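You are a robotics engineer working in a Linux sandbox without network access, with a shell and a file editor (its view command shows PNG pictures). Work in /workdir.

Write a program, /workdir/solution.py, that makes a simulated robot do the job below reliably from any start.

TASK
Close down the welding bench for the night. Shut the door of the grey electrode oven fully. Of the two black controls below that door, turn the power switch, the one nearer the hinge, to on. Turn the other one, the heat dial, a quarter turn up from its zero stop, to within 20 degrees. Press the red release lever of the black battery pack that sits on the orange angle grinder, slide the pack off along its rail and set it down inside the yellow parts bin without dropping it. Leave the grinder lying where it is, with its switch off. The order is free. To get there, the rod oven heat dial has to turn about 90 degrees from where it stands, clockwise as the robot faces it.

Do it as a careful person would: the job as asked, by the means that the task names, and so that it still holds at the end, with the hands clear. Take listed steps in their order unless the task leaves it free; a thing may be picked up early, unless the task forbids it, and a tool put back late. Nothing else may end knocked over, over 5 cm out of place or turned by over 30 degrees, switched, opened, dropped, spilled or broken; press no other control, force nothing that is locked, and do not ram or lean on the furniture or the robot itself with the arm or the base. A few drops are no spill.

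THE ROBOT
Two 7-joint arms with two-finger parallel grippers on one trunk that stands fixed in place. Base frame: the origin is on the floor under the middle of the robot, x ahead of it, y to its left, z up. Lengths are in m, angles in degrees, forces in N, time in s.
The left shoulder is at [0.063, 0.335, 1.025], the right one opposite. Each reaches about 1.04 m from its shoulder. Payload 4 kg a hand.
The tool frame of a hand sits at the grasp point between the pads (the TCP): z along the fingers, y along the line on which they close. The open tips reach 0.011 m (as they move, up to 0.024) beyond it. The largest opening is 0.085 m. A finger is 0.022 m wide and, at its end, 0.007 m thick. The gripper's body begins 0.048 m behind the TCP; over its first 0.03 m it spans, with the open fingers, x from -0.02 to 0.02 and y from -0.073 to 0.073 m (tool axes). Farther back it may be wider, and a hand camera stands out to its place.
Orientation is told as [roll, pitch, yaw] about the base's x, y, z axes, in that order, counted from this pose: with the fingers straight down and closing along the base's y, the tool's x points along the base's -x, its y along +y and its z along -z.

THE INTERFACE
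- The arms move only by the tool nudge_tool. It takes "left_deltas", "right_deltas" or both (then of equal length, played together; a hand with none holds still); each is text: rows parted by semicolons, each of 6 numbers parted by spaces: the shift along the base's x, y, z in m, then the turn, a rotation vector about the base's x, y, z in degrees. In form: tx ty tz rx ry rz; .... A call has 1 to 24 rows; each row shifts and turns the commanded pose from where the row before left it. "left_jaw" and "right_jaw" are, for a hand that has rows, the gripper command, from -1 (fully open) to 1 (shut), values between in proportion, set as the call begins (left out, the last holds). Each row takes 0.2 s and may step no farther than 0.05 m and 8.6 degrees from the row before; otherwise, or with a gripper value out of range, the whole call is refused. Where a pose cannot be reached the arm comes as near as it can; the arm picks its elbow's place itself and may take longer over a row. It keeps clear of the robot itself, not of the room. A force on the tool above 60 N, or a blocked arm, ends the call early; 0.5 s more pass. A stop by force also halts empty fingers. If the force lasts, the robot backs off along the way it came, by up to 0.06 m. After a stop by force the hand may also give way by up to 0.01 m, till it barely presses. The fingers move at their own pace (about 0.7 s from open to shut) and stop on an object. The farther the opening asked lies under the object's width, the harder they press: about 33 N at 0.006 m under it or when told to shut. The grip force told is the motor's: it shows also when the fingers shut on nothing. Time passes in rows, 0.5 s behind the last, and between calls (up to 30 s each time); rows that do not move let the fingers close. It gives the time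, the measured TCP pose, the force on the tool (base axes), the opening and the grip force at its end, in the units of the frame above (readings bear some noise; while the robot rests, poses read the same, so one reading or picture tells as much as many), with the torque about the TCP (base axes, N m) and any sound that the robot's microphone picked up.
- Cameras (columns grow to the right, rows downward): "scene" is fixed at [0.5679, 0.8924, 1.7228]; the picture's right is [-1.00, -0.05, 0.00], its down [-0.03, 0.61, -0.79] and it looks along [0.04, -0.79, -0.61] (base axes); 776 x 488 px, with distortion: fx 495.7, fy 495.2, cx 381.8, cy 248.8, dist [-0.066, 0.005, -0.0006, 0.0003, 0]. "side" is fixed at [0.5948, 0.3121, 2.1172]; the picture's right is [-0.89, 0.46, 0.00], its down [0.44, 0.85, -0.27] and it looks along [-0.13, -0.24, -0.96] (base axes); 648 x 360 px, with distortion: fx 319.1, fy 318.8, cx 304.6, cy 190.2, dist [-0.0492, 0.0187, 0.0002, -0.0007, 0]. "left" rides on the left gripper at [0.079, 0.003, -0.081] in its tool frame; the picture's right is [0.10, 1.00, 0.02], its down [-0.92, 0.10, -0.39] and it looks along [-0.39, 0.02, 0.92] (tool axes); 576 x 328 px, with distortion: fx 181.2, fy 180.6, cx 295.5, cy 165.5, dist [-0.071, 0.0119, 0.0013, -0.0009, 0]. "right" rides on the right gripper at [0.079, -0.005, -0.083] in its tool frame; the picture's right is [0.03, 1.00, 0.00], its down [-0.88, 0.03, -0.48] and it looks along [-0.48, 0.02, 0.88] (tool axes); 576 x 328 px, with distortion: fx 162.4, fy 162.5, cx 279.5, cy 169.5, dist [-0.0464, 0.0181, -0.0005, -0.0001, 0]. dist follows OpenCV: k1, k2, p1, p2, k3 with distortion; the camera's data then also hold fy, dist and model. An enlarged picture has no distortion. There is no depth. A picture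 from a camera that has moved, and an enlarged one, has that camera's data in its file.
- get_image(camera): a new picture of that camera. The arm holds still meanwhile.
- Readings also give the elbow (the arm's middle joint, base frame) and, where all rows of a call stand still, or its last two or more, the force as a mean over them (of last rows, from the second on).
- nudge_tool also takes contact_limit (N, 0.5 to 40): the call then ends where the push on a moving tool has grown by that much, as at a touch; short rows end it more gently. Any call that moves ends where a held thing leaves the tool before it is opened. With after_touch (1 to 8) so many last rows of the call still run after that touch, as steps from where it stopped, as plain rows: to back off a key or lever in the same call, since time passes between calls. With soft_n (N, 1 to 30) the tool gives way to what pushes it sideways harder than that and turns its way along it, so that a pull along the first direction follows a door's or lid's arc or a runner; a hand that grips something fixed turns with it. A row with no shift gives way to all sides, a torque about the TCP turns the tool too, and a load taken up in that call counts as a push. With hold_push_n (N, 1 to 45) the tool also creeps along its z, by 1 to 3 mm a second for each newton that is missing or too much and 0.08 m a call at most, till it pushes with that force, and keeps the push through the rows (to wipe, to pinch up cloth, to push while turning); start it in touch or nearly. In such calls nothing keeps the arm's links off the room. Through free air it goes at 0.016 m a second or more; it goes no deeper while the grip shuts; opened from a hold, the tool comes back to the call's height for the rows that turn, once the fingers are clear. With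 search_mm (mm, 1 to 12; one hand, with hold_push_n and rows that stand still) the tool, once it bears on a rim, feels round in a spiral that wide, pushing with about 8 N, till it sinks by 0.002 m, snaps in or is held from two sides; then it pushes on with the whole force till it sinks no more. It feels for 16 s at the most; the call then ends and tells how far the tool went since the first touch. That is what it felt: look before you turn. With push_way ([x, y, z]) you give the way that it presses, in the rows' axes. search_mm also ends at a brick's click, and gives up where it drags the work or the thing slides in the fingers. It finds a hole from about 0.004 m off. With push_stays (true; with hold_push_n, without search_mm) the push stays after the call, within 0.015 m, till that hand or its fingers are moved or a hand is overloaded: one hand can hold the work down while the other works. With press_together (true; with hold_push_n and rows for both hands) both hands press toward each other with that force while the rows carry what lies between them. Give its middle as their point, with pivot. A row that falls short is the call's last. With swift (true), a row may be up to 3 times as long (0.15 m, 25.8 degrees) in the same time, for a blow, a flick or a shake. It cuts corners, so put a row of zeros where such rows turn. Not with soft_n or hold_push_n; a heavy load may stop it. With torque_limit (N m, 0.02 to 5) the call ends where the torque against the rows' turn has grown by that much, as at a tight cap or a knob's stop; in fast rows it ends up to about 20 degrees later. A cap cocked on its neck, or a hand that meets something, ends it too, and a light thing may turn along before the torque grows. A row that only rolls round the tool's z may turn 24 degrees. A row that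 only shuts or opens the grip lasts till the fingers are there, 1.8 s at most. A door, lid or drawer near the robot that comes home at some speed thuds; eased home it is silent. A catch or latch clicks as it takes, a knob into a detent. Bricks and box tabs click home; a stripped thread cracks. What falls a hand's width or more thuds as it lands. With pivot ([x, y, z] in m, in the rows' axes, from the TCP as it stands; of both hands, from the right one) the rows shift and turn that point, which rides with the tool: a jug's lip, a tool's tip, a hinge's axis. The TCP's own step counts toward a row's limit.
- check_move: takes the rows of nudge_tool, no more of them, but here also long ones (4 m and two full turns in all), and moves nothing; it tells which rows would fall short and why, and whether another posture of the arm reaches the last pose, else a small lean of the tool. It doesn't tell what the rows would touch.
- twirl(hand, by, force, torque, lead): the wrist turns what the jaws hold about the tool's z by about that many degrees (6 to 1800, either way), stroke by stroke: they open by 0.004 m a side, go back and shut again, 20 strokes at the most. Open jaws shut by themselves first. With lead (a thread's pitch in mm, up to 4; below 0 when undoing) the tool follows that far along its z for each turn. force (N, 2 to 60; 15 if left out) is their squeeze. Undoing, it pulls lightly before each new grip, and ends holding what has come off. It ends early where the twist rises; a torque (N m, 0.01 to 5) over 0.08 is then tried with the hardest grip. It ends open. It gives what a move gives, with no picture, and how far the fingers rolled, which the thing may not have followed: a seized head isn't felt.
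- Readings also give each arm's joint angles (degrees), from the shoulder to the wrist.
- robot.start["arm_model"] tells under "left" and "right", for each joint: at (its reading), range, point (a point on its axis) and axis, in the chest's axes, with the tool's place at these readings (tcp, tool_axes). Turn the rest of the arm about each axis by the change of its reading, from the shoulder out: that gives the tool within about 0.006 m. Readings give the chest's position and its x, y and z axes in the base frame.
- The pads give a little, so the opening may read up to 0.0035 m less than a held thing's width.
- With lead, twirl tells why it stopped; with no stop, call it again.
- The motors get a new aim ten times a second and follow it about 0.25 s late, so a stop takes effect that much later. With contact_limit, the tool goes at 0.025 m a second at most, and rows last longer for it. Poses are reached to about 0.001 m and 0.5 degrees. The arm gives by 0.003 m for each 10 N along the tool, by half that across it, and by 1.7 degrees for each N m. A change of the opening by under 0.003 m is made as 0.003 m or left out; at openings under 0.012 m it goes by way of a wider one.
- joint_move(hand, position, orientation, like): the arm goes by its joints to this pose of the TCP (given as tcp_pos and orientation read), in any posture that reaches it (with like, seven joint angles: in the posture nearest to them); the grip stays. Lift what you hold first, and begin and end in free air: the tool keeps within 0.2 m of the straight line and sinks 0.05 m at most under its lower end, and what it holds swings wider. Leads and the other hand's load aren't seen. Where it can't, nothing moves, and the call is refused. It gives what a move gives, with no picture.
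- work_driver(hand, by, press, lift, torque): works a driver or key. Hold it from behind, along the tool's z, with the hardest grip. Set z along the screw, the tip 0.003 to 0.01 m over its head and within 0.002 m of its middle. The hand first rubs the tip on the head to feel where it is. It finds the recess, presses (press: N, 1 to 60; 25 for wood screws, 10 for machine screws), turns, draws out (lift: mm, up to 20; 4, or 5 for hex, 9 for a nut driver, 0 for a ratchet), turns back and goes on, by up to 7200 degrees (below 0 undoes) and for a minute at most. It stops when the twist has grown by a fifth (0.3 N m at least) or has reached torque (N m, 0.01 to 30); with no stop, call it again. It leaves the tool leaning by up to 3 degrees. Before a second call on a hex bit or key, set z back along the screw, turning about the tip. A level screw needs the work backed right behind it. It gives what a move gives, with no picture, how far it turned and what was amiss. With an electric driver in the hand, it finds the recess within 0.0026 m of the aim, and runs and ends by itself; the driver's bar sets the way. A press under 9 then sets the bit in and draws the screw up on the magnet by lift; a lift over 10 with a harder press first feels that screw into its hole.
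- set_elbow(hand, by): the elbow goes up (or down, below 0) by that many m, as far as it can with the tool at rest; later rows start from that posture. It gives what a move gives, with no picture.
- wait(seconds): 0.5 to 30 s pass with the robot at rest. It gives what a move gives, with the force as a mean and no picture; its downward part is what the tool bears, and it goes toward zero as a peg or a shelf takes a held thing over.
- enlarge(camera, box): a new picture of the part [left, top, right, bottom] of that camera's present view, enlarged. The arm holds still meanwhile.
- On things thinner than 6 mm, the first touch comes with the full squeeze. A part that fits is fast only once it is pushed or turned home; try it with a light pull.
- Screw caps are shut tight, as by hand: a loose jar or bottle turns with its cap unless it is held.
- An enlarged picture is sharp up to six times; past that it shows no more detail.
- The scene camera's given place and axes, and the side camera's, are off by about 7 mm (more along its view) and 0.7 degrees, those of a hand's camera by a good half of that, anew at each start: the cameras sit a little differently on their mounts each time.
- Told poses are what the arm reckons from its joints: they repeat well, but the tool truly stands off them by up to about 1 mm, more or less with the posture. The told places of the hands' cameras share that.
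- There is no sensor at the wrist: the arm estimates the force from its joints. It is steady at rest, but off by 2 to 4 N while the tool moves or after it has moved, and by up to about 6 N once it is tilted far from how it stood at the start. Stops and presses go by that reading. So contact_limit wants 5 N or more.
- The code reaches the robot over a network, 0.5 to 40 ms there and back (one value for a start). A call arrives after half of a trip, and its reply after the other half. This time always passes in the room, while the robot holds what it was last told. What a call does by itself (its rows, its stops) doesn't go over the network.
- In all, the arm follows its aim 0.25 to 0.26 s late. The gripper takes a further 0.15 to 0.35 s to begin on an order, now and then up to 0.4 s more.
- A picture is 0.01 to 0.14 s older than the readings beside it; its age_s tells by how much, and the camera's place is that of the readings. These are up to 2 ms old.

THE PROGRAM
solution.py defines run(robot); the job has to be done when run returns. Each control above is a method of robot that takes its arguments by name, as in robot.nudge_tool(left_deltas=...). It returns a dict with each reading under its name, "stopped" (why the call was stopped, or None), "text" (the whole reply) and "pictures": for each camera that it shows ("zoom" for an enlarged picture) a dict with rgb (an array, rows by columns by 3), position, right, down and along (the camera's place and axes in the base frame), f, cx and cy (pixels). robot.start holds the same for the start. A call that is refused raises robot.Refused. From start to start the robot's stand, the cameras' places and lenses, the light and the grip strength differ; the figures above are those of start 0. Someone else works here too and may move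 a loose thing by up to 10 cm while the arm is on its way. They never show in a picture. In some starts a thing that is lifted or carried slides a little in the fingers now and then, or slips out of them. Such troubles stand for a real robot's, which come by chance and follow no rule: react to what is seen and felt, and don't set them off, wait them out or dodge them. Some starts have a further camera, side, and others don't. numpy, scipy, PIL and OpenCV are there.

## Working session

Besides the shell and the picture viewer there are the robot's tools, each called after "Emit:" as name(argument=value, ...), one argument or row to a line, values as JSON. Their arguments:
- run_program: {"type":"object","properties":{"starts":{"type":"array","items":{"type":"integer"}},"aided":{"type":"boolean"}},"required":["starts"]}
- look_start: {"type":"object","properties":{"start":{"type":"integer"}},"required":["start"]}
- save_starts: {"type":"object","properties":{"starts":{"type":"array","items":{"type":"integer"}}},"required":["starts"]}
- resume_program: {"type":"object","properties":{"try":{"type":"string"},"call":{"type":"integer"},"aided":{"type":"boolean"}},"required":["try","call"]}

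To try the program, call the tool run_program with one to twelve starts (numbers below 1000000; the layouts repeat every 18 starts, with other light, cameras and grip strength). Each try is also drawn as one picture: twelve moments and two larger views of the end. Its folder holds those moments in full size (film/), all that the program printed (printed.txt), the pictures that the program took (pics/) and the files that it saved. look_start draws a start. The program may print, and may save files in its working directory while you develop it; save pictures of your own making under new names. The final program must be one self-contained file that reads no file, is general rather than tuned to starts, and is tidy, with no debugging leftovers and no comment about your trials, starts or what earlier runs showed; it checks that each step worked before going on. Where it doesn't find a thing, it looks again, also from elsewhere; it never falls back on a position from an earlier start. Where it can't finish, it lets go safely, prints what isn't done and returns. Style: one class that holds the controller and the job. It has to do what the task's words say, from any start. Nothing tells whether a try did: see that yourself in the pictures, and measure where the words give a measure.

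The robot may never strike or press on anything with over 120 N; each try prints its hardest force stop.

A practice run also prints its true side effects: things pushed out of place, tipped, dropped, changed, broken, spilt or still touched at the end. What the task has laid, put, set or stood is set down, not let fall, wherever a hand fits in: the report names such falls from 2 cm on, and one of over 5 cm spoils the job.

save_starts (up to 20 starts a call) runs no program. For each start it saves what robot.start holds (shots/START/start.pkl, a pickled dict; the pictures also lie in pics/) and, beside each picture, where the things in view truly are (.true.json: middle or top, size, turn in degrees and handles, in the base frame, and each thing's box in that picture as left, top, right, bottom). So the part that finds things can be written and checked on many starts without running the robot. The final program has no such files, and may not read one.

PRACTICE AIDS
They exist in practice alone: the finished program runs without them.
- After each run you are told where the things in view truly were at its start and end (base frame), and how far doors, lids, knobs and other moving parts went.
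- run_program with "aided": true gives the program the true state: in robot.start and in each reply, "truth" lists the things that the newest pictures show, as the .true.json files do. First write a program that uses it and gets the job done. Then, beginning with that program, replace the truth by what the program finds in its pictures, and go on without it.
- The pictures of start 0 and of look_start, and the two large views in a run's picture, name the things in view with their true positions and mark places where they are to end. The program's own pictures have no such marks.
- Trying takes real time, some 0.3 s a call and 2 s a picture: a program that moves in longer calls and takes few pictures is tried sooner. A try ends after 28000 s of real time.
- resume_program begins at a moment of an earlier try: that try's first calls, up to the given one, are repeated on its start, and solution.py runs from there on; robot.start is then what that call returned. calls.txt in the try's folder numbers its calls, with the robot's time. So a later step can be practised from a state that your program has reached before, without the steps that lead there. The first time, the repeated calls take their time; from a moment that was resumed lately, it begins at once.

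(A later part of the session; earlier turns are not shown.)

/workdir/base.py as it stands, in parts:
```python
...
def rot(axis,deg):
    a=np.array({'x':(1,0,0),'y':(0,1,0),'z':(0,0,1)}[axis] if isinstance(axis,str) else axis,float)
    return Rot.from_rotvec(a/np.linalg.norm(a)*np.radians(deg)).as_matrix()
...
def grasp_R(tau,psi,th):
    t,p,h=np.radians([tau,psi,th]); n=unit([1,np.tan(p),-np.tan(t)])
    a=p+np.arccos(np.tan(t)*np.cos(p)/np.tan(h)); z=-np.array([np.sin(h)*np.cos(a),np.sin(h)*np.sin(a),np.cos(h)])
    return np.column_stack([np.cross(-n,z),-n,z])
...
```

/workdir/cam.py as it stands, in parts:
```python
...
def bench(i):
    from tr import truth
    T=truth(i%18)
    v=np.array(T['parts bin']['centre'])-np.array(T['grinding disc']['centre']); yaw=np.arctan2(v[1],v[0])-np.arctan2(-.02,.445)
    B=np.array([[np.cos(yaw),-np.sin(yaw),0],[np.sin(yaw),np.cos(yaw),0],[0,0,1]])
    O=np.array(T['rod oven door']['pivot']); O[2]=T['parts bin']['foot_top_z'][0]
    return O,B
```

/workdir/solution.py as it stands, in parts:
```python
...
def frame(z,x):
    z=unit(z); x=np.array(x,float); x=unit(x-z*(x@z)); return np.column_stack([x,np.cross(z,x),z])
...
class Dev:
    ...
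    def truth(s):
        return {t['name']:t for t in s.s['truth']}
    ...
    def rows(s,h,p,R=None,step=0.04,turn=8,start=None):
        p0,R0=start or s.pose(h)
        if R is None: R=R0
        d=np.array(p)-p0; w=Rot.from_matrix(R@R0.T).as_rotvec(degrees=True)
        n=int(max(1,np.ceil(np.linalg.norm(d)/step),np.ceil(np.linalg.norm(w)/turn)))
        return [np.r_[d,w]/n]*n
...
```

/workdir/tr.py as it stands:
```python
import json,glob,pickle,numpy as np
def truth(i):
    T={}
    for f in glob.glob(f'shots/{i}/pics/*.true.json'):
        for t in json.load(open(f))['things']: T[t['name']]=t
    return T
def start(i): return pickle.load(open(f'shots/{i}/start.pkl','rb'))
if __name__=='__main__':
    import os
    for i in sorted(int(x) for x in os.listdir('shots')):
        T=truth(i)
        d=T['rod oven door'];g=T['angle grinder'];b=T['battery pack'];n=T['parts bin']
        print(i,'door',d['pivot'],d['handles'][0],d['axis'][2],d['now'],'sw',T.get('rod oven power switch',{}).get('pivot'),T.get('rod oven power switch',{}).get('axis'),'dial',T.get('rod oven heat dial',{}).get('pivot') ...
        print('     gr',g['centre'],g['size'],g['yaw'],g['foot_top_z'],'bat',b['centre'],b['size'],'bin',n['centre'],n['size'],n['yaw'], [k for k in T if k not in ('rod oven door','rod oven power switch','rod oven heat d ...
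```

```bash
cd /workdir; cat > place.py <<'E'
from base import *
from tr import *
from cam import bench
from scipy.optimize import differential_evolution
BOX=np.array([[-.011,.011,-.05,.05,-.03,.018],[-.019,.019,-.073,.073,-.095,-.026],[-.038,.038,-.04,.04,-.2,-.088],[-.065,0,-.022,.022,-.127,-.083],[0,.10,-.02,.02,-.11,-.07]])
C=(BOX[:,::2]+BOX[:,1::2])/2; H=(BOX[:,1::2]-BOX[:,::2])/2
t=np.linspace(-1,1,41); o=np.ones(41)
rim=np.vstack([np.c_[t*.0735,o*.0985,o*.09],np.c_[t*.0735,-o*.0985,o*.09],np.c_[o*.0735,t*.0985,o*.09],np.c_[-o*.0735,t*.0985,o*.09]])
cor=np.array([[a,b,c] for a in(-.031,.036) for b in(-.034,.034) for c in(-.0225,.0225)])
def ev(v,S,tilt,up):
    th,x,y,yaw=v
    G=grasp_R(10,6,th); g=np.array([.003,.003,up])
    P=rot('z',yaw)@rot('x',tilt)
    c=cor@P.T; pc=np.array([x,y,.003-c[:,2].min()]); c=c+pc
    R=P@G; p=pc+P@g
    q=np.abs(((rim-p)@R)[:,None]-C)-H
    d=(np.linalg.norm(np.maximum(q,0),axis=2)+np.minimum(q.max(2),0)).min()-.0015
    w=min(.072-abs(c[:,0]).max(),.097-abs(c[:,1]).max())
    return d,w,.7335-np.linalg.norm(p-R[:,2]*.3095-S)
for i in (13,6,0,1):
    O,B=bench(i); S=(np.array([.063,.335,1.025])-O)@B-[.31,.22,0]
    for up in (.008,.013):
      for tilt in (0,10,20):
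        for xb in ((-.045,0),(0,.045)):
            r=differential_evolution(lambda v:-min(ev(v,S,tilt,up)),[(12,55),xb,(-.07,.07),(20,170)],seed=0,maxiter=40,popsize=10,polish=False)
            print(i,up,tilt,r.x.round(3),round(-r.fun,4),end=' | ')
        print()
E
python3 place.py
```

```text
13 0.008 0 [54.987 -0.033 -0.06  76.817] -0.001 | 13 0.008 0 [46.666  0.045 -0.007 89.973] -0.0068 | 
13 0.008 10 [39.855 -0.016 -0.012 77.589] 0.0054 | 13 0.008 10 [40.323  0.     0.012 91.814] 0.001 | 
13 0.008 20 [50.661 -0.015  0.    76.721] 0.0085 | 13 0.008 20 [51.419  0.     0.013 90.445] 0.004 | 
13 0.013 0 [29.908 -0.015 -0.004 78.715] 0.0045 | 13 0.013 0 [30.107  0.     0.013 92.056] 0.0006 | 
13 0.013 10 [40.893 -0.015 -0.002 77.521] 0.0081 | 13 0.013 10 [41.333  0.     0.011 90.896] 0.0039 | 
13 0.013 20 [51.706 -0.015  0.    76.656] 0.0111 | 13 0.013 20 [52.518  0.     0.009 90.579] 0.0064 | 
6 0.008 0 [25.101 -0.02  -0.018 79.956] 0.0045 | 6 0.008 0 [47.039  0.026 -0.054 45.617] -0.0033 | 
6 0.008 10 [36.001 -0.018 -0.022 78.334] 0.0083 | 6 0.008 10 [36.45   0.    -0.011 94.482] 0.0038 | 
6 0.008 20 [46.876 -0.016 -0.013 78.182] 0.0113 | 6 0.008 20 [47.563  0.    -0.004 92.547] 0.0068 | 
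6 0.013 0 [26.37  -0.018 -0.014 79.486] 0.0073 | 6 0.013 0 [26.463  0.    -0.005 94.368] 0.0032 | 
6 0.013 10 [37.151 -0.017 -0.013 78.226] 0.0109 | 6 0.013 10 [37.516  0.    -0.002 92.974] 0.0069 | 
6 0.013 20 [48.023 -0.013 -0.011 79.434] 0.0136 | 6 0.013 20 [48.566  0.     0.001 92.244] 0.0094 | 
0 0.008 0 [21.552 -0.022 -0.008 80.631] 0.0071 | 0 0.008 0 [22.261  0.     0.01  98.21 ] 0.0022 | 
0 0.008 10 [32.513 -0.019 -0.015 79.66 ] 0.0108 | 0 0.008 10 [33.285  0.     0.009 95.965] 0.0062 | 
0 0.008 20 [43.7   -0.014 -0.016 80.701] 0.0134 | 0 0.008 20 [44.508  0.     0.007 93.194] 0.0092 | 
0 0.013 0 [22.694 -0.019 -0.008 80.304] 0.0101 | 0 0.013 0 [23.248  0.     0.008 96.66 ] 0.0059 | 
0 0.013 10 [33.634 -0.016 -0.005 80.078] 0.0135 | 0 0.013 10 [34.42   0.     0.004 94.257] 0.0094 | 
0 0.013 20 [44.878 -0.012 -0.014 81.757] 0.0157 | 0 0.013 20 [45.645  0.     0.003 93.283] 0.0119 | 
1 0.008 0 [15.609 -0.023 -0.006 83.783] 0.0116 | 1 0.008 0 [ 16.539   0.      0.006 102.299] 0.0074 | 
1 0.008 10 [26.284 -0.016 -0.005 84.711] 0.0149 | 1 0.008 10 [27.47   0.     0.002 97.954] 0.0112 | 
1 0.008 20 [37.727 -0.012 -0.006 85.188] 0.0176 | 1 0.008 20 [38.728  0.     0.    95.636] 0.0143 | 
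1 0.013 0 [16.851 -0.02  -0.006 83.393] 0.0147 | 1 0.013 0 [17.711  0.    -0.    98.978] 0.011 | 
1 0.013 10 [27.644 -0.014 -0.009 84.485] 0.0177 | 1 0.013 10 [28.589  0.     0.    95.894] 0.0145 | 
1 0.013 20 [39.122 -0.01  -0.006 85.514] 0.0199 | 1 0.013 20 [39.922  0.    -0.001 94.634] 0.0171 | 
```

```bash
cd /workdir; cat > main.py <<'E'
"""Close down the welding bench: oven door, power switch, heat dial and battery pack."""
import itertools

import cv2
import numpy as np
from scipy.optimize import least_squares
from scipy.spatial.transform import Rotation

X, Y, Z = np.eye(3)


class WeldingBench:
    """The controller of both arms, the vision, and the job itself (metres, degrees, newtons).

    Things are located by flat marks on them: the door by its yellow label, the controls by their
    two pale plates, the pack by its two lit charge bars. The pose of a mark is (x, y, z, yaw,
    scale). All close views also refine how the left camera sits on its bracket.
    """

    # Corners of the marks, clockwise as seen. On the oven, x points into it; on the pack, to the lever.
    MARKS = {
        "label": np.array([(0, .035 * y, .015 * z) for y, z in ((1, 1), (-1, 1), (-1, -1), (1, -1))]),
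        "plates": np.array([(0, middle + .035 * y, .035 * z) for middle in (.04, -.04)
                            for y, z in ((1, 1), (-1, 1), (-1, -1), (1, -1))]),
        "bars": np.array([(middle + .0047 * x, .008 * y, 0) for middle in (.0062, -.0062)
                          for x, y in ((1, 1), (1, -1), (-1, -1), (-1, 1))]),
    }
    LABEL_TO_HINGE = .15
    LABEL_TO_PLATES = np.array([.035, .06, -.2])
    KNOB_SIDE = {"power switch": .04, "heat dial": -.04}
    KNOB_HEIGHT = .034
    POWER_ON = 45.0
    PACK_HALF = np.array([.031, .034, .0225])
    PACK_TO_BARS = np.array([.0062, 0, .0228])
    LEVER_HINGE = np.array([.04, 0, .0175])
    PACK_TO_BODY_TOP = np.array([-.085, 0, -.008])
    PACK_OVER_BENCH = .073
    BIN_SIZE = np.array([.15, .2, .09])
    BIN_WALL = .003

    # The robot. The hand is a set of boxes in tool axes, each from its low to its high corner.
    FINGERS_DOWN = np.diag([-1., 1., -1.])
    OPEN = .085
    SHUT_TIP = .024
    WRIST_TO_TCP = .3095
    WRIST_REACH = .7315
    HAND_BOXES = np.array([[(-.011, -.056, -.03), (.011, .056, .018)],
                           [(-.019, -.073, -.095), (.019, .073, -.026)],
                           [(-.038, -.04, -.2), (.038, .04, -.088)],
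                           [(-.065, -.022, -.127), (0, .022, -.083)],
                           [(0, -.02, -.11), (.1, .02, -.07)]])
    WRIST_BENT_DOWN = np.array([20., 30., 0., 70., 0., 70., 0.])
    WRIST_BENT_UP = np.array([50., 45., -10., 105., -65., -80., 25.])
    WRIST_STRAIGHT = np.array([58., -5., 0., 125., -30., 0., 25.])
    TUCKED = np.array([0., -12., 0., 72., 0., 108., 0.])

    def __init__(self, robot):
        self.robot = robot
        self.state = dict(robot.start)
        self.sounds = ""
        self.cameras = [c for c in ("left", "scene", "side", "right") if c in robot.start["pictures"]]
        self.mount = np.zeros(6)
        self.marks = []
        self.panel = None
        self.label = None
        self.bench_height = None
        position, axes = self.pose("left")
        lens = robot.start["pictures"]["left"]
        self.lens_place = axes.T @ (lens["position"] - position)
        along = axes.T @ lens["along"]
        top_edge = np.degrees(np.arctan2(-along[0], along[2]) - np.arctan2(lens["cy"], lens["f"]))
        self.gaze = self.turn(Y, -max(10., (top_edge + 35) / 2)) @ Z

    # ---------------------------------------------------------------- geometry

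    @staticmethod
    def turn(axis, degrees):
        return Rotation.from_rotvec(np.asarray(axis) * degrees, degrees=True).as_matrix()

    @staticmethod
    def unit(vectors):
        return vectors / np.linalg.norm(vectors, axis=-1, keepdims=True)

    @staticmethod
    def wrap(degrees, period=360.):
        return (degrees + period / 2) % period - period / 2

    @staticmethod
    def heading(vector):
        return np.degrees(np.arctan2(vector[1], vector[0]))

    @staticmethod
    def corners(low, high):
        return np.array(list(itertools.product(*zip(low, high))))

    def aim(self, heading, dip, roll=0.):
        """Tool axes with the fingers along a heading, dipped below level; at roll 0 the camera is on top."""
        return self.turn(Z, heading) @ self.turn(Y, dip) @ self.turn(X, roll) @ np.column_stack([Z, -Y, X])

    def on(self, pose, points):
        """Points given in a mark's own axes, in the base frame."""
        return pose[:3] + pose[4] * np.asarray(points) @ self.turn(Z, pose[3]).T

    # -------------------------------------------------------------- kinematics

    def pose(self, hand):
        turn = Rotation.from_euler("xyz", self.state[hand + "_orientation"], degrees=True)
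        return np.array(self.state[hand + "_tcp_pos"]), turn.as_matrix() @ self.FINGERS_DOWN

    def joints(self, hand):
        return np.array(self.state[hand + "_joint angles"])

    def force(self, hand):
        return np.array(self.state[hand + "_wrist_force"])

    def gap(self, hand):
        return self.state[hand + "_finger_gap"]

    def shoulder(self, hand):
        return np.add(self.state["arm_model"][hand]["point"][1], self.state["chest position"])

    def stretch(self, hand, position, axes):
        """Distance from the shoulder to the wrist for a tool pose."""
        return np.linalg.norm(position - self.WRIST_TO_TCP * axes[:, 2] - self.shoulder(hand))

    def tool_at(self, hand, joints):
        model = self.state["arm_model"][hand]
        changes = self.unit(np.array(model["axis"])) * (joints - model["at"])[:, None]
        axes, shift = np.eye(3), np.array(self.state["chest position"])
        for point, turn in zip(np.array(model["point"]), Rotation.from_rotvec(changes, degrees=True).as_matrix()):
            shift = shift + axes @ (point - turn @ point)
            axes = axes @ turn
        return axes @ model["tcp"] + shift, axes @ np.array(model["tool_axes"]).T

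    def posture(self, hand, position, axes, like):
        """Joint angles for a tool pose, with the elbow up and away from the joints' ends, or None."""
        low, high = np.array(self.state["arm_model"][hand]["range"]).T
        margin = np.array([30, 20, 30, 10, 35, 15, 35])

        def misfit(joints):
            at, turned = self.tool_at(hand, joints)
            cramp = np.maximum(0, margin - np.minimum(joints - low, high - joints))
            return np.r_[1000 * (at - position), 300 * Rotation.from_matrix(turned @ axes.T).as_rotvec(),
                         .01 * joints[2], .03 * cramp, .001 * (joints - like)]

        best = least_squares(misfit, np.clip(like, low + 1, high - 1), bounds=(low, high), max_nfev=120)
        return best.x if np.linalg.norm(best.fun[:6]) < 2 else None

    # ------------------------------------------------------------------ motion

    def call(self, control, **arguments):
        reply = getattr(self.robot, control)(**arguments)
        self.state.update(reply)
        self.sounds += " " + str(reply.get("heard", ""))
        return reply

    def play(self, hand, rows, gap=None, **guards):
        """Play rows of steps; true if they all ran to their end."""
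        for first in range(0, len(rows), 24):
            text = ";".join(" ".join(f"{value:.5f}" for value in row) for row in rows[first:first + 24])
            orders = {hand + "_deltas": text}
            if gap is not None:
                orders[hand + "_jaw"] = float(np.clip(1 - 2 * gap / self.OPEN, -1, 1))
            reply = self.call("nudge_tool", **orders, **guards)
            if reply["stopped"] or "out of reach" in reply["text"]:
                return False
        return True

    def glide(self, hand, *poses, step=.03, swing=7., **options):
        """Move the tool on straight lines through poses; true if it got to the last."""
        rows, (position, axes) = [], self.pose(hand)
        for next_position, next_axes in poses:
            shift = next_position - position
            turn = Rotation.from_matrix(next_axes @ axes.T).as_rotvec(degrees=True)
            count = int(max(np.linalg.norm(shift) / step, np.linalg.norm(turn) / swing)) + 1
            rows += [np.r_[shift, turn] / count] * count
            position, axes = next_position, next_axes
        return self.play(hand, rows, **options)

    def shift(self, hand, by, **options):
        position, axes = self.pose(hand)
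        return self.glide(hand, (position + by, axes), **options)

    def set_gap(self, hand, gap):
        self.play(hand, [np.zeros(6)], gap=gap)

    def take_posture(self, hand, joints, pose=None):
        position, axes = pose or self.tool_at(hand, joints)
        angles = Rotation.from_matrix(axes @ self.FINGERS_DOWN).as_euler("xyz", degrees=True)
        try:
            stopped = self.call("joint_move", hand=hand, position=position.tolist(), orientation=angles.tolist(),
                                like=joints.tolist())["stopped"]
        except self.robot.Refused:
            stopped = not self.glide(hand, (position, axes))
        if stopped:
            raise RuntimeError(f"the {hand} arm was stopped on its way")

    def travel(self, hand, position, axes, like=None):
        """Go through free air to a pose, in a posture that leaves the joints room."""
        joints = self.posture(hand, position, axes, self.joints(hand) if like is None else like)
        if joints is None:
            raise RuntimeError(f"a pose is out of the {hand} arm's reach")
        self.take_posture(hand, joints, (position, axes))

    def tuck(self, hand, swing):
        """Draw a hand up and in, then swing it aside."""
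        joints = self.TUCKED.copy()
        joints[[0, 6]] = self.joints(hand)[[0, 6]]
        self.take_posture(hand, joints)
        self.take_posture(hand, self.TUCKED + swing * np.eye(7)[0])

    # ----------------------------------------------------------------- cameras

    def picture(self, camera):
        return dict(self.call("get_image", camera=camera)["pictures"][camera], camera=camera)

    def close_up(self, picture, pixel, radius):
        """An enlarged picture round a pixel, or None if that is out of view."""
        height, width = picture["rgb"].shape[:2]
        if not (0 <= pixel[0] < width and 0 <= pixel[1] < height):
            return None
        radius = np.maximum(radius, height / 12)
        box = np.clip(np.r_[pixel - radius, pixel + radius], 0, [width, height] * 2)
        reply = self.call("enlarge", camera=picture["camera"], box=[int(round(edge)) for edge in box])
        return dict(reply["pictures"]["zoom"], camera=picture["camera"])

    def viewpoint(self, picture, mount=None):
        """Place and axes of a picture's camera; for the left one, as corrected."""
        place = np.array(picture["position"])
        axes = np.column_stack([picture["right"], picture["down"], picture["along"]])
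        if picture["camera"] != "left":
            return place, axes
        mount = self.mount if mount is None else mount
        return place + axes @ mount[:3], axes @ self.turn(mount[3:], 1)

    @staticmethod
    def optics(picture):
        matrix = [[picture["f"], 0, picture["cx"]], [0, picture.get("fy", picture["f"]), picture["cy"]], [0, 0, 1]]
        return np.array(matrix, float), np.array(picture.get("dist", np.zeros(5)), float)

    def bearings(self, picture, pixels):
        """Unit directions of pixels in the camera's own axes."""
        flat = cv2.undistortPointsIter(np.array(pixels, float).reshape(-1, 1, 2), *self.optics(picture),
                                       None, None, (cv2.TERM_CRITERIA_COUNT, 30, 0)).reshape(-1, 2)
        return self.unit(np.c_[flat, np.ones(len(flat))])

    def project(self, picture, points):
        place, axes = self.viewpoint(picture)
        local = (np.reshape(points, (-1, 3)) - place) @ axes
        local[:, 2] = np.maximum(local[:, 2], 1e-3)
        return cv2.projectPoints(local, np.zeros(3), np.zeros(3), *self.optics(picture))[0].reshape(-1, 2)

    @staticmethod
    def sample(image, pixels):
        """Values of an image at a grid of pixels."""
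        pixels = np.asarray(pixels, np.float32)
        return cv2.remap(np.asarray(image, np.float32), pixels[..., 0], pixels[..., 1], cv2.INTER_LINEAR,
                         borderMode=cv2.BORDER_REPLICATE)

    @staticmethod
    def coloured(rgb, colour):
        """Mask of the pixels that have one of the job's colours."""
        hue, spread, saturation, value = {"yellow": (62, 24, .5, 35), "pale yellow": (63, 24, .27, 70),
                                          "orange": (28, 13, .55, 70), "red": (2, 16, .42, 55)}[colour]
        h, s, v = cv2.split(cv2.cvtColor(cv2.GaussianBlur(np.asarray(rgb, np.float32), (0, 0), .6), cv2.COLOR_RGB2HSV))
        return ((abs((h - hue + 180) % 360 - 180) < spread) & (s > saturation) & (v > value)).astype(np.uint8)

    @staticmethod
    def blobs(mask, least):
        """Outer outlines of a mask's patches, the largest first."""
        outlines, family = cv2.findContours(mask.astype(np.uint8), cv2.RETR_CCOMP, cv2.CHAIN_APPROX_NONE)
        outer = [o[:, 0] for i, o in enumerate(outlines) if family[0, i, 3] < 0 and cv2.contourArea(o) >= least]
        return sorted(outer, key=cv2.contourArea, reverse=True)

    # ------------------------------------------------------------------- marks

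    def sharpen(self, image, quad):
        """Fit the four edges of a bright quadrilateral to a fraction of a pixel; None if they aren't straight."""
        lines, across = [], np.arange(-3.5, 3.6, .25)
        for start, end in zip(quad, np.roll(quad, -1, 0)):
            outward = self.unit(end - start)[::-1] * (1, -1)
            feet = start + np.linspace(.08, .92, 32)[:, None] * (end - start)
            fall = -np.gradient(self.sample(image, feet[:, None] + across[:, None] * outward), axis=1)
            weight = np.maximum(fall - .5 * fall.max(1, keepdims=True), 1e-9)
            points = feet + (weight @ across / weight.sum(1))[:, None] * outward
            points = points[fall.max(1) >= .4 * np.percentile(fall.max(1), 80)]
            if len(points) < 10:
                return None
            dx, dy, x, y = cv2.fitLine(points.astype(np.float32), cv2.DIST_L1, 0, .01, .001).ravel()
            line = np.array([dy, -dx, dx * y - dy * x], float)
            if np.median(abs(points @ line[:2] + line[2])) > .5:
                return None
            lines.append(line)
        meets = np.cross(np.roll(lines, 1, 0), lines)
        return meets[:, :2] / meets[:, 2:] if abs(meets[:, 2]).min() > .2 else None

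    def quads(self, image, levels):
        """Bright quadrilaterals of an image, with their corners clockwise."""
        image, found = cv2.GaussianBlur(image, (0, 0), .9), []
        for level in levels:
            for outline in self.blobs(image > level, 150)[:12]:
                hull = cv2.convexHull(outline)
                quad = cv2.approxPolyDP(hull, .03 * cv2.arcLength(hull, True), True)[:, 0]
                if len(quad) != 4 or outline.min() < 1 or (outline.max(0) > np.array(image.shape[::-1]) - 2).any():
                    continue
                if cv2.contourArea(quad) < .85 * cv2.contourArea(hull):
                    continue
                quad = (quad if cv2.contourArea(quad, True) > 0 else quad[::-1]).astype(float)
                for _ in range(3):
                    quad = quad if quad is None else self.sharpen(image, quad)
                if quad is not None and all(np.linalg.norm(quad.mean(0) - q.mean(0)) > 1 for q in found):
                    found.append(quad)
        return found

    def upright_pose(self, picture, pixels, model):
        """Pose of an upright mark from its corners in one picture, and the misfit as a share of its size."""
        place, axes = self.viewpoint(picture)
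        rays = self.bearings(picture, pixels) @ axes.T
        off_ray = np.eye(3) - rays[:, :, None] * rays[:, None]
        yaws = np.arange(-180, 180, .5)
        turned = np.einsum("kij,nj->kni", Rotation.from_rotvec(yaws[:, None] * Z, degrees=True).as_matrix(), model)
        middles = -np.einsum("nij,knj->ki", off_ray, turned) @ np.linalg.inv(off_ray.sum(0))
        misses = np.einsum("nij,knj->kni", off_ray, turned + middles[:, None])
        misfit = np.sqrt((misses ** 2).sum((1, 2)) / (model ** 2).sum()) + (middles @ rays[0] < .03)
        best = misfit.argmin()
        return np.r_[place + middles[best], yaws[best], 1], misfit[best]

    def outlines(self, picture, kind):
        """Every ordering of corners in a picture that could be a mark of this kind."""
        red, green, blue = cv2.split(np.asarray(picture["rgb"], np.float32))
        if kind == "label":
            quads = self.quads((red + green) / 2 - blue, (30, 45, 65, 90))
            return [np.roll(quad, k, 0) for quad in quads for k in range(4)]
        quads = self.quads(green, (130, 165, 200, 230) if kind == "bars" else np.geomspace(20, 200, 12))
        orderings = []
        for one, other in itertools.permutations(quads, 2):
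            size = np.linalg.norm(one - one.mean(0))
            other = min((np.roll(other, k, 0) for k in range(4)), key=lambda quad: (quad - one).std(0).sum())
            if (other - one).std(0).sum() < .3 * size and .1 * size < np.linalg.norm((other - one).mean(0)) < 1.5 * size:
                orderings += [np.r_[np.roll(one, k, 0), np.roll(other, k, 0)] for k in range(4)]
        return orderings

    def lever_shows(self, picture, bars):
        """Whether the red lever is where this pose of the charge bars puts it."""
        spots = self.LEVER_HINGE - self.PACK_TO_BARS + self.corners((-.006, -.007, -.002), (-.002, .007, .001))
        pixels = self.project(picture, self.on(bars, spots))
        return self.sample(self.coloured(picture["rgb"], "red"), pixels[None]).mean() > .3

    def detect(self, picture, kind):
        """The best fitting mark of a kind in an enlarged picture, as (pose, view), or None."""
        if picture is None:
            return None
        fits = [(*self.upright_pose(picture, pixels, self.MARKS[kind]), pixels)
                for pixels in self.outlines(picture, kind)]
        for pose, misfit, pixels in sorted(fits, key=lambda fit: fit[1]):
            within_reach = np.linalg.norm(pose[:3] - self.shoulder("left")) < 1.1
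            if misfit < .05 and within_reach and (kind != "bars" or self.lever_shows(picture, pose)):
                return pose, (picture, self.bearings(picture, pixels))
        return None

    def hints(self, picture, kind):
        """Spots (pixel, radius) of a whole picture that look like the label or the bars, the likeliest first."""
        rgb = np.asarray(picture["rgb"], np.float32)
        if kind == "label":
            mask = self.coloured(rgb, "yellow")
            grey = (np.ptp(rgb, axis=2) < .35 * rgb.max(2)) & (rgb.max(2) > 40)
        else:
            green = np.ascontiguousarray(rgb[..., 1])
            glow = cv2.morphologyEx(green, cv2.MORPH_TOPHAT, np.ones((31, 31), np.uint8))
            mask = (green > 160) & (glow > 60) & (green > rgb[..., 0] - 8) & (rgb[..., 2] > .5 * green)
            red, orange = self.coloured(rgb, "red"), self.coloured(rgb, "orange")
        mask = cv2.dilate(mask.astype(np.uint8), np.ones((3, 3), np.uint8))
        spots = []
        for outline in self.blobs(mask, 12):
            pixel, radius = cv2.minEnclosingCircle(outline)
            if radius > 70:
                continue
            if kind == "label":
                ring = outline + 3 * self.unit(outline - np.array(pixel) + 1e-6)
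                score = self.sample(grey, ring[None]).mean() * min(1, cv2.contourArea(outline) / 100)
            else:
                def share(colour, reach):
                    return cv2.getRectSubPix(colour * 255, (int(2 * reach * radius),) * 2, pixel).mean() / 255
                score = min(1, 200 * share(red, 3)) + min(1, 100 * share(orange, 7)) + (share(mask, 3) < .15)
            spots.append((score, np.array(pixel), radius * (1.6 if kind == "label" else 4.5)))
        return [spot[1:] for spot in sorted(spots, key=lambda spot: -spot[0])]

    def search(self, kind, lookouts):
        """Find a mark roughly with any camera, moving the left hand from lookout to lookout if need be."""
        for lookout in lookouts:
            self.travel("left", *lookout)
            for camera in self.cameras:
                picture = self.picture(camera)
                for pixel, radius in self.hints(picture, kind)[:3]:
                    seen = self.detect(self.close_up(picture, pixel, radius), kind)
                    if seen:
                        return seen[0]
        raise RuntimeError(f"no camera shows the {kind}")

    def sight(self, kind, expected):
        """Look closely with the left camera where a mark is expected, then wherever else it may be."""
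        picture = self.picture("left")
        pixels = self.project(picture, self.on(expected, self.MARKS[kind]))
        room = {"label": 1., "plates": .7, "bars": 2.}[kind]
        spots = [(pixels.mean(0), np.ptp(pixels, axis=0) * room * wider) for wider in (1, 1.8)]
        for pixel, radius in spots + ([] if kind == "plates" else self.hints(picture, kind)[:2]):
            seen = self.detect(self.close_up(picture, pixel, radius), kind)
            if seen:
                return seen
        return None

    def adjust(self, marks):
        """Fit the camera's mount and the marks' poses to all their views; gives also each mark's misfit."""
        count = sum(len(mark["views"]) for mark in marks)
        mount_spread = np.array([.003, .003, .004, .35, .35, .35])
        pose_unit = np.array([.001, .001, .001, 1, .01])

        def misfits(values):
            mount, poses = values[:6] * mount_spread, values[6:-3 * count].reshape(-1, 5) * pose_unit
            jitters = iter(values[-3 * count:].reshape(-1, 3))
            for mark, pose in zip(marks, poses):
                points, parts = self.on(pose, self.MARKS[mark["kind"]]), [[(pose[4] - 1) / .02]]
                for (picture, bearings), jitter in zip(mark["views"], jitters):
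                    place, axes = self.viewpoint(picture, mount)
                    error = self.unit((points - place - .0004 * jitter) @ axes) - bearings
                    parts += [jitter, error.ravel() * picture["f"] / .7]
                yield np.concatenate(parts)

        first = np.r_[self.mount / mount_spread, np.ravel([m["pose"] / pose_unit for m in marks]), np.zeros(3 * count)]
        best = least_squares(lambda values: np.concatenate([values[:6], *misfits(values)]), first,
                             loss="soft_l1", f_scale=2, max_nfev=15).x
        return (best[:6] * mount_spread, best[6:-3 * count].reshape(-1, 5) * pose_unit,
                [abs(misfit).max() for misfit in misfits(best)])

    def vantage(self, target, axes, distance):
        """The left tool's pose from which its camera sees a target at a distance, clear of the fingers."""
        return target - axes @ (self.lens_place + distance * self.gaze), axes

    def measure(self, kind, pose, directions, distance):
        """Locate a mark finely from several directions; start over if the views don't agree."""
        for _ in range(3):
            views = []
            for axes in directions:
                vantage = self.vantage(pose[:3], axes, distance)
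                joints = self.posture("left", *vantage, self.joints("left"))
                if joints is None:
                    continue
                self.take_posture("left", joints, vantage)
                seen = self.sight(kind, pose)
                if seen:
                    pose = seen[0]
                    views.append(seen[1])
            if len(views) >= 2:
                marks = self.marks + [{"kind": kind, "pose": pose, "views": views}]
                mount, poses, misfits = self.adjust(marks)
                if misfits[-1] < 6:
                    self.mount = mount
                    self.marks = [dict(mark, pose=fitted) for mark, fitted in zip(marks, poses)][-6:]
                    return poses[-1]
            directions, distance = directions[::-1], distance + .015
        raise RuntimeError(f"the {kind} could not be measured")

    # -------------------------------------------------------------------- door

    def shut_door(self):
        self.tuck("right", -30)
        self.tuck("left", 20)
        lookouts = [(np.array([.3, y, 1.29]), self.aim(heading, 32)) for y, heading in ((.16, -35), (.02, -45), (.3, -20))]
        self.label = self.measure_label(self.search("label", lookouts))
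        for push in (12, 25, 38):
            self.swing_door(push)
            self.label = self.measure_label(self.label)
            self.measure_panel()
            if abs(self.wrap(self.panel[3] - self.label[3])) < 2:
                return
            self.leave_panel()
        raise RuntimeError("the door stays ajar")

    def measure_label(self, label):
        heading = np.clip(label[3], -30, -10)
        return self.measure("label", label, [self.aim(heading - 15, 30, 20), self.aim(heading + 10, 20)], .21)

    def swing_door(self, push):
        """Ease the door along its arc with the shut fingertips until it bears on its frame."""
        hinge = self.on(self.label, self.LABEL_TO_HINGE * Y)
        radius = 1.5 * self.LABEL_TO_HINGE

        def pushing(yaw, standoff=0.):
            axes = self.aim(np.clip(-15, yaw - 20, yaw + 20), 25)
            return hinge - self.turn(Z, yaw) @ (standoff, radius, 0) - self.SHUT_TIP * axes[:, 2], axes

        self.set_gap("left", 0)
        self.travel("left", *pushing(self.label[3], .06))
        self.glide("left", pushing(self.label[3], .02))
        self.glide("left", *(pushing(yaw) for yaw in np.arange(self.label[3], 30, 2.)), step=.0045, contact_limit=push)
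        position, axes = self.pose("left")
        yaw = self.heading(position + self.SHUT_TIP * axes[:, 2] - hinge) + 90
        self.shift("left", -.05 * self.turn(Z, yaw) @ X)
        self.label = np.r_[hinge - self.LABEL_TO_HINGE * self.turn(Z, yaw) @ Y, yaw, self.label[4]]

    # ---------------------------------------------------------------- controls

    def facing_panel(self, yaw, roll, dip=16.):
        """Tool axes that face the panel, swung about its normal like a knob's bar."""
        return self.turn(Z, yaw) @ self.turn(X, roll) @ self.aim(0, dip)

    def measure_panel(self):
        expected = np.r_[self.on(self.label, self.LABEL_TO_PLATES), self.label[3:]]
        self.take_posture("left", self.WRIST_STRAIGHT)
        self.travel("left", self.on(expected, (-.15, 0, .08)), self.aim(expected[3] - 15, 18), self.WRIST_BENT_UP)
        directions = [self.aim(expected[3] + heading, dip, roll)
                      for heading, dip, roll in ((0, 13, 45), (0, 14, 0), (0, 13, -45))]
        self.panel = self.measure("plates", expected, directions, .21)

    def leave_panel(self):
        self.glide("left", (self.on(self.panel, (-.15, 0, .08)), self.aim(self.panel[3] - 15, 18)))
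        self.take_posture("left", self.WRIST_STRAIGHT)
        self.take_posture("left", self.TUCKED + 30 * np.eye(7)[0])

    def pointer(self, name):
        """Angle of a knob's white pointer, clockwise from straight up."""
        face = np.array([-self.KNOB_HEIGHT, self.KNOB_SIDE[name], 0])
        pitch, half = .0002, 130
        grid = np.mgrid[-half:half + 1, -half:half + 1].transpose(1, 2, 0) * pitch
        points = self.on(self.panel, face - grid[..., :1] * Z - grid[..., 1:] * Y)
        angles = np.radians(np.arange(-180, 180, 2.))
        along = np.c_[np.sin(angles), -np.cos(angles)][:, None] / pitch
        spokes = half + along * np.linspace(.008, .017, 10)[:, None]
        flank = .0036 * along[..., ::-1] * (1, -1)
        for roll in (0, -25, 25):
            self.glide("left", self.vantage(self.on(self.panel, face), self.aim(self.panel[3], 16, roll), .17))
            picture = self.picture("left")
            pixels = self.project(picture, points[::2 * half, ::2 * half])
            picture = self.close_up(picture, pixels.mean(0), .6 * np.ptp(pixels, axis=0))
            if picture is None:
                continue
            flat = self.sample(picture["rgb"][..., 1], self.project(picture, points).reshape(*grid.shape))
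            flat = cv2.GaussianBlur(flat, (0, 0), 1.5)
            light = self.sample(flat, spokes)
            dark = np.maximum(self.sample(flat, spokes + flank), self.sample(flat, spokes - flank))
            best = (light - dark).mean(1).argmax()
            light, dark = np.median(light[best]), np.median(dark[best])
            for outline in self.blobs(flat > (light + dark) / 2, 300):
                on_spoke = cv2.pointPolygonTest(outline, tuple(spokes[best].mean(0)), False) > 0
                if on_spoke and light > 1.3 * dark and cv2.contourArea(outline) < 2500:
                    moments = cv2.moments(outline)
                    slope = np.degrees(np.arctan2(2 * moments["mu11"], moments["mu20"] - moments["mu02"])) / 2
                    rough = np.degrees(angles[best])
                    return rough + self.wrap(slope + 90 - rough, 180)
        raise RuntimeError(f"the pointer of the {name} can't be read")

    def twist(self, name, start, end):
        """Take a knob by its bar and turn it about its own axis."""
        grip = self.on(self.panel, (-self.KNOB_HEIGHT - .002, self.KNOB_SIDE[name], 0))
        axes = self.facing_panel(self.panel[3], start)
        normal = self.turn(Z, self.panel[3]) @ X
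        self.glide("left", (grip - .06 * normal, axes), (grip - .035 * normal, axes), gap=.034)
        if self.glide("left", (grip, axes), step=.004, contact_limit=10):
            self.set_gap("left", 0)
            if .005 < self.gap("left") < .02:
                count = int(abs(end - start) / 4) + 1
                self.play("left", [np.r_[0, 0, 0, normal * (end - start) / count]] * count, torque_limit=1.5)
            self.set_gap("left", .03)
        self.shift("left", -.06 * normal, step=.015)

    def set_knob(self, name, goal, within):
        """Turn a knob until its pointer shows goal(the angle it stood at)."""
        if self.panel is None:
            raise RuntimeError("the oven's controls weren't found")
        angle = self.pointer(name)
        target = goal(angle)
        for _ in range(3):
            if abs(target - angle) > within:
                self.twist(name, angle, target + np.sign(target - angle))
                angle = self.pointer(name)
        if abs(target - angle) > within:
            raise RuntimeError(f"the {name} stands {abs(target - angle):.0f} degrees off")

    def switch_on(self):
        self.set_knob("power switch", lambda angle: self.POWER_ON, 5)

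    def turn_up_heat(self):
        self.set_knob("heat dial", lambda angle: angle + 90, 8)

    # --------------------------------------------------------------------- job

    def work(self):
        self.shut_door()
        self.switch_on()
        self.turn_up_heat()
        self.leave_panel()
        lookouts = [(np.array([x, y, 1.2]), self.aim(0, 50)) for x, y in ((.48, .3), (.48, .45), (.36, .2))]
        bars = self.search("bars", lookouts)
        bars = self.measure("bars", bars, [self.aim(10, 50), self.aim(-20, 65, 30), self.aim(-65, 55)], .2)
        self.travel("left", *self.vantage(self.on(bars, (.21, -.02, -.03)), self.aim(-5, 50), .33))
        self.picture("left")


def run(robot):
    WeldingBench(robot).work()
E
cat > dev.py <<'E'

import time as _time, pickle as _pickle
np.set_printoptions(precision=4,suppress=True,linewidth=220)
class Dev(WeldingBench):
    log=[]
    def note(s,*a): s.log.append(' '.join(str(x) for x in a))
    n=0
    def call(s,name,**k):
        s.n+=1
        try: r=super().call(name,**k)
        except s.robot.Refused as e:
            s.note(s.n,'!REFUSED',name,e); raise
        h=k.get('hand') or ('left' if 'left_deltas' in k else 'right' if 'right_deltas' in k else 'left' if name=='wait' else None)
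        if h:
            known=('time','left_','right_','chest','left joints allow','right joints allow')
            extra=[l[:170] for l in r['text'].split('\n') if not l.startswith(known)]
            dq=''
            if 'like' in k: dq='dq%.0f'%abs(np.array(k['like'])-r[h+'_joint angles']).max()
            s.note(s.n,name[:5],h[0],r.get('time'),r.get(h+'_tcp_pos'),'F',r.get(h+'_wrist_force'),'T',r.get(h+'_torque'),'g',r.get(h+'_finger_gap'),'q',[round(x) for x in r.get(h+'_joint angles')],dq,'!'+str(extra) if extra else '')
        elif name=='enlarge' or name=='get_image':
            if 'truth' in r:
                T={t['name']:t for t in r['truth']}
                s.note(s.n,'  truth',[(n[-7:],T[n].get('now')) for n in T if 'oven' in n or 'release' in n],[(n[-4:],T[n]['centre'],T[n]['yaw'],T[n]['tilt']) for n in ('battery pack','angle grinder','parts bin') if n in T]) if name=='get_image' else 0
        return r
    def detect(s,p,kind):
        r=super().detect(p,kind); s.note(s.n,'  detect',kind,p and p['camera'],r[0] if r else '!NONE'); return r
    def adjust(s,marks):
        t=_time.process_time(); r=super().adjust(marks); s.note(s.n,'# adjust',marks[-1]['kind'],r[1][-1],'mount',r[0],'mis',np.round(r[2],1),'cpu %.1f'%(_time.process_time()-t)); return r
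    def pointer(s,name):
        r=super().pointer(name); s.note(s.n,'# pointer',name,round(r,1)); return r
for _m in ('fit_bin','plan_grasp','plan_set_down','pack_in_hand'):
    if hasattr(WeldingBench,_m):
        def _w(s,*a,_m=_m,**k):
            t=_time.process_time(); r=getattr(WeldingBench,_m)(s,*a,**k); s.note(s.n,'#',_m,' '.join(str(r).split())[:260],'cpu %.1f'%(_time.process_time()-t)); return r
        setattr(Dev,_m,_w)
def run(robot):
    d=Dev(robot); d.log=[]
    try: d.work()
    finally:
        open('log.txt','w').write('\n'.join(d.log)+'\n')
        _pickle.dump([dict(m,views=[({k:v for k,v in p.items() if k!='rgb'},b) for p,b in m['views']]) for m in d.marks],open('marks.pkl','wb'))
E
cat > offl.py <<'E'
import sys,time; from main import *; from tr import *; from cam import load,bench
np.set_printoptions(precision=4,suppress=True,linewidth=220)
class Fake:
    Refused=Exception
    def __init__(s,i): s.start=start(i)
def wb(i=0): return WeldingBench(Fake(i))
E
python3 -c "
from offl import *
import os
S=sorted(int(x) for x in os.listdir('shots'))
for kind,loc in (('label',None),('bars',(.101,.24,.095))):
  for cam in ('scene','side','left','right'):
    o=''
    for i in S:
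        w=wb(i);O,B=bench(i);p=dict(w.state['pictures'][cam],camera=cam)
        P=O+B@(loc if loc else w.turn(Z,-truth(i)['rod oven door']['now'])@[0,-.15,.26]); u=w.project(p,P)[0]
        H=w.hints(p,kind); k=[j for j,h in enumerate(H) if np.linalg.norm(h[0]-u)<20]
        o+=str(min(9,k[0])) if k else '-'
    print(kind,cam,o)
w=wb(0)
for q in (w.TUCKED,w.WRIST_STRAIGHT): print(w.tool_at('left',q))
t=time.time();print(w.posture('left',np.array([.3,.16,1.29]),w.aim(-35,32),w.TUCKED+20*np.eye(7)[0]),time.time()-t)
"; cat main.py dev.py > solution.py
```

```text
label scene 00-00000000000000000000000000000200000-0
label side --------------5---4--0-----0----3-10----
label left 0-11010010-0001200-0020-0--0-00000002000
label right 00130010000000200000-0000020000000000000
bars scene 1000010000001000010030223020104000301100
bars side 0000000000200000000000000000000000000000
bars left 00001000510200000110003-01054000-0120000
bars right 100000-200000100000000010200100001004000
(array([0.309 , 0.3288, 1.291 ]), array([[ 0.9781, -0.    ,  0.208 ],
       [-0.    , -1.    , -0.    ],
       [ 0.208 ,  0.    , -0.9781]]))
(array([ 0.3256, -0.0977,  1.1324]), array([[ 0.3378, -0.8218,  0.4589],
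       [-0.3761, -0.5648, -0.7345],
       [ 0.8628,  0.0755, -0.4999]]))
[ 30.936  -39.1041  -0.5    110.0574  -4.2093  51.1641   4.3247] 0.07641983032226562
```

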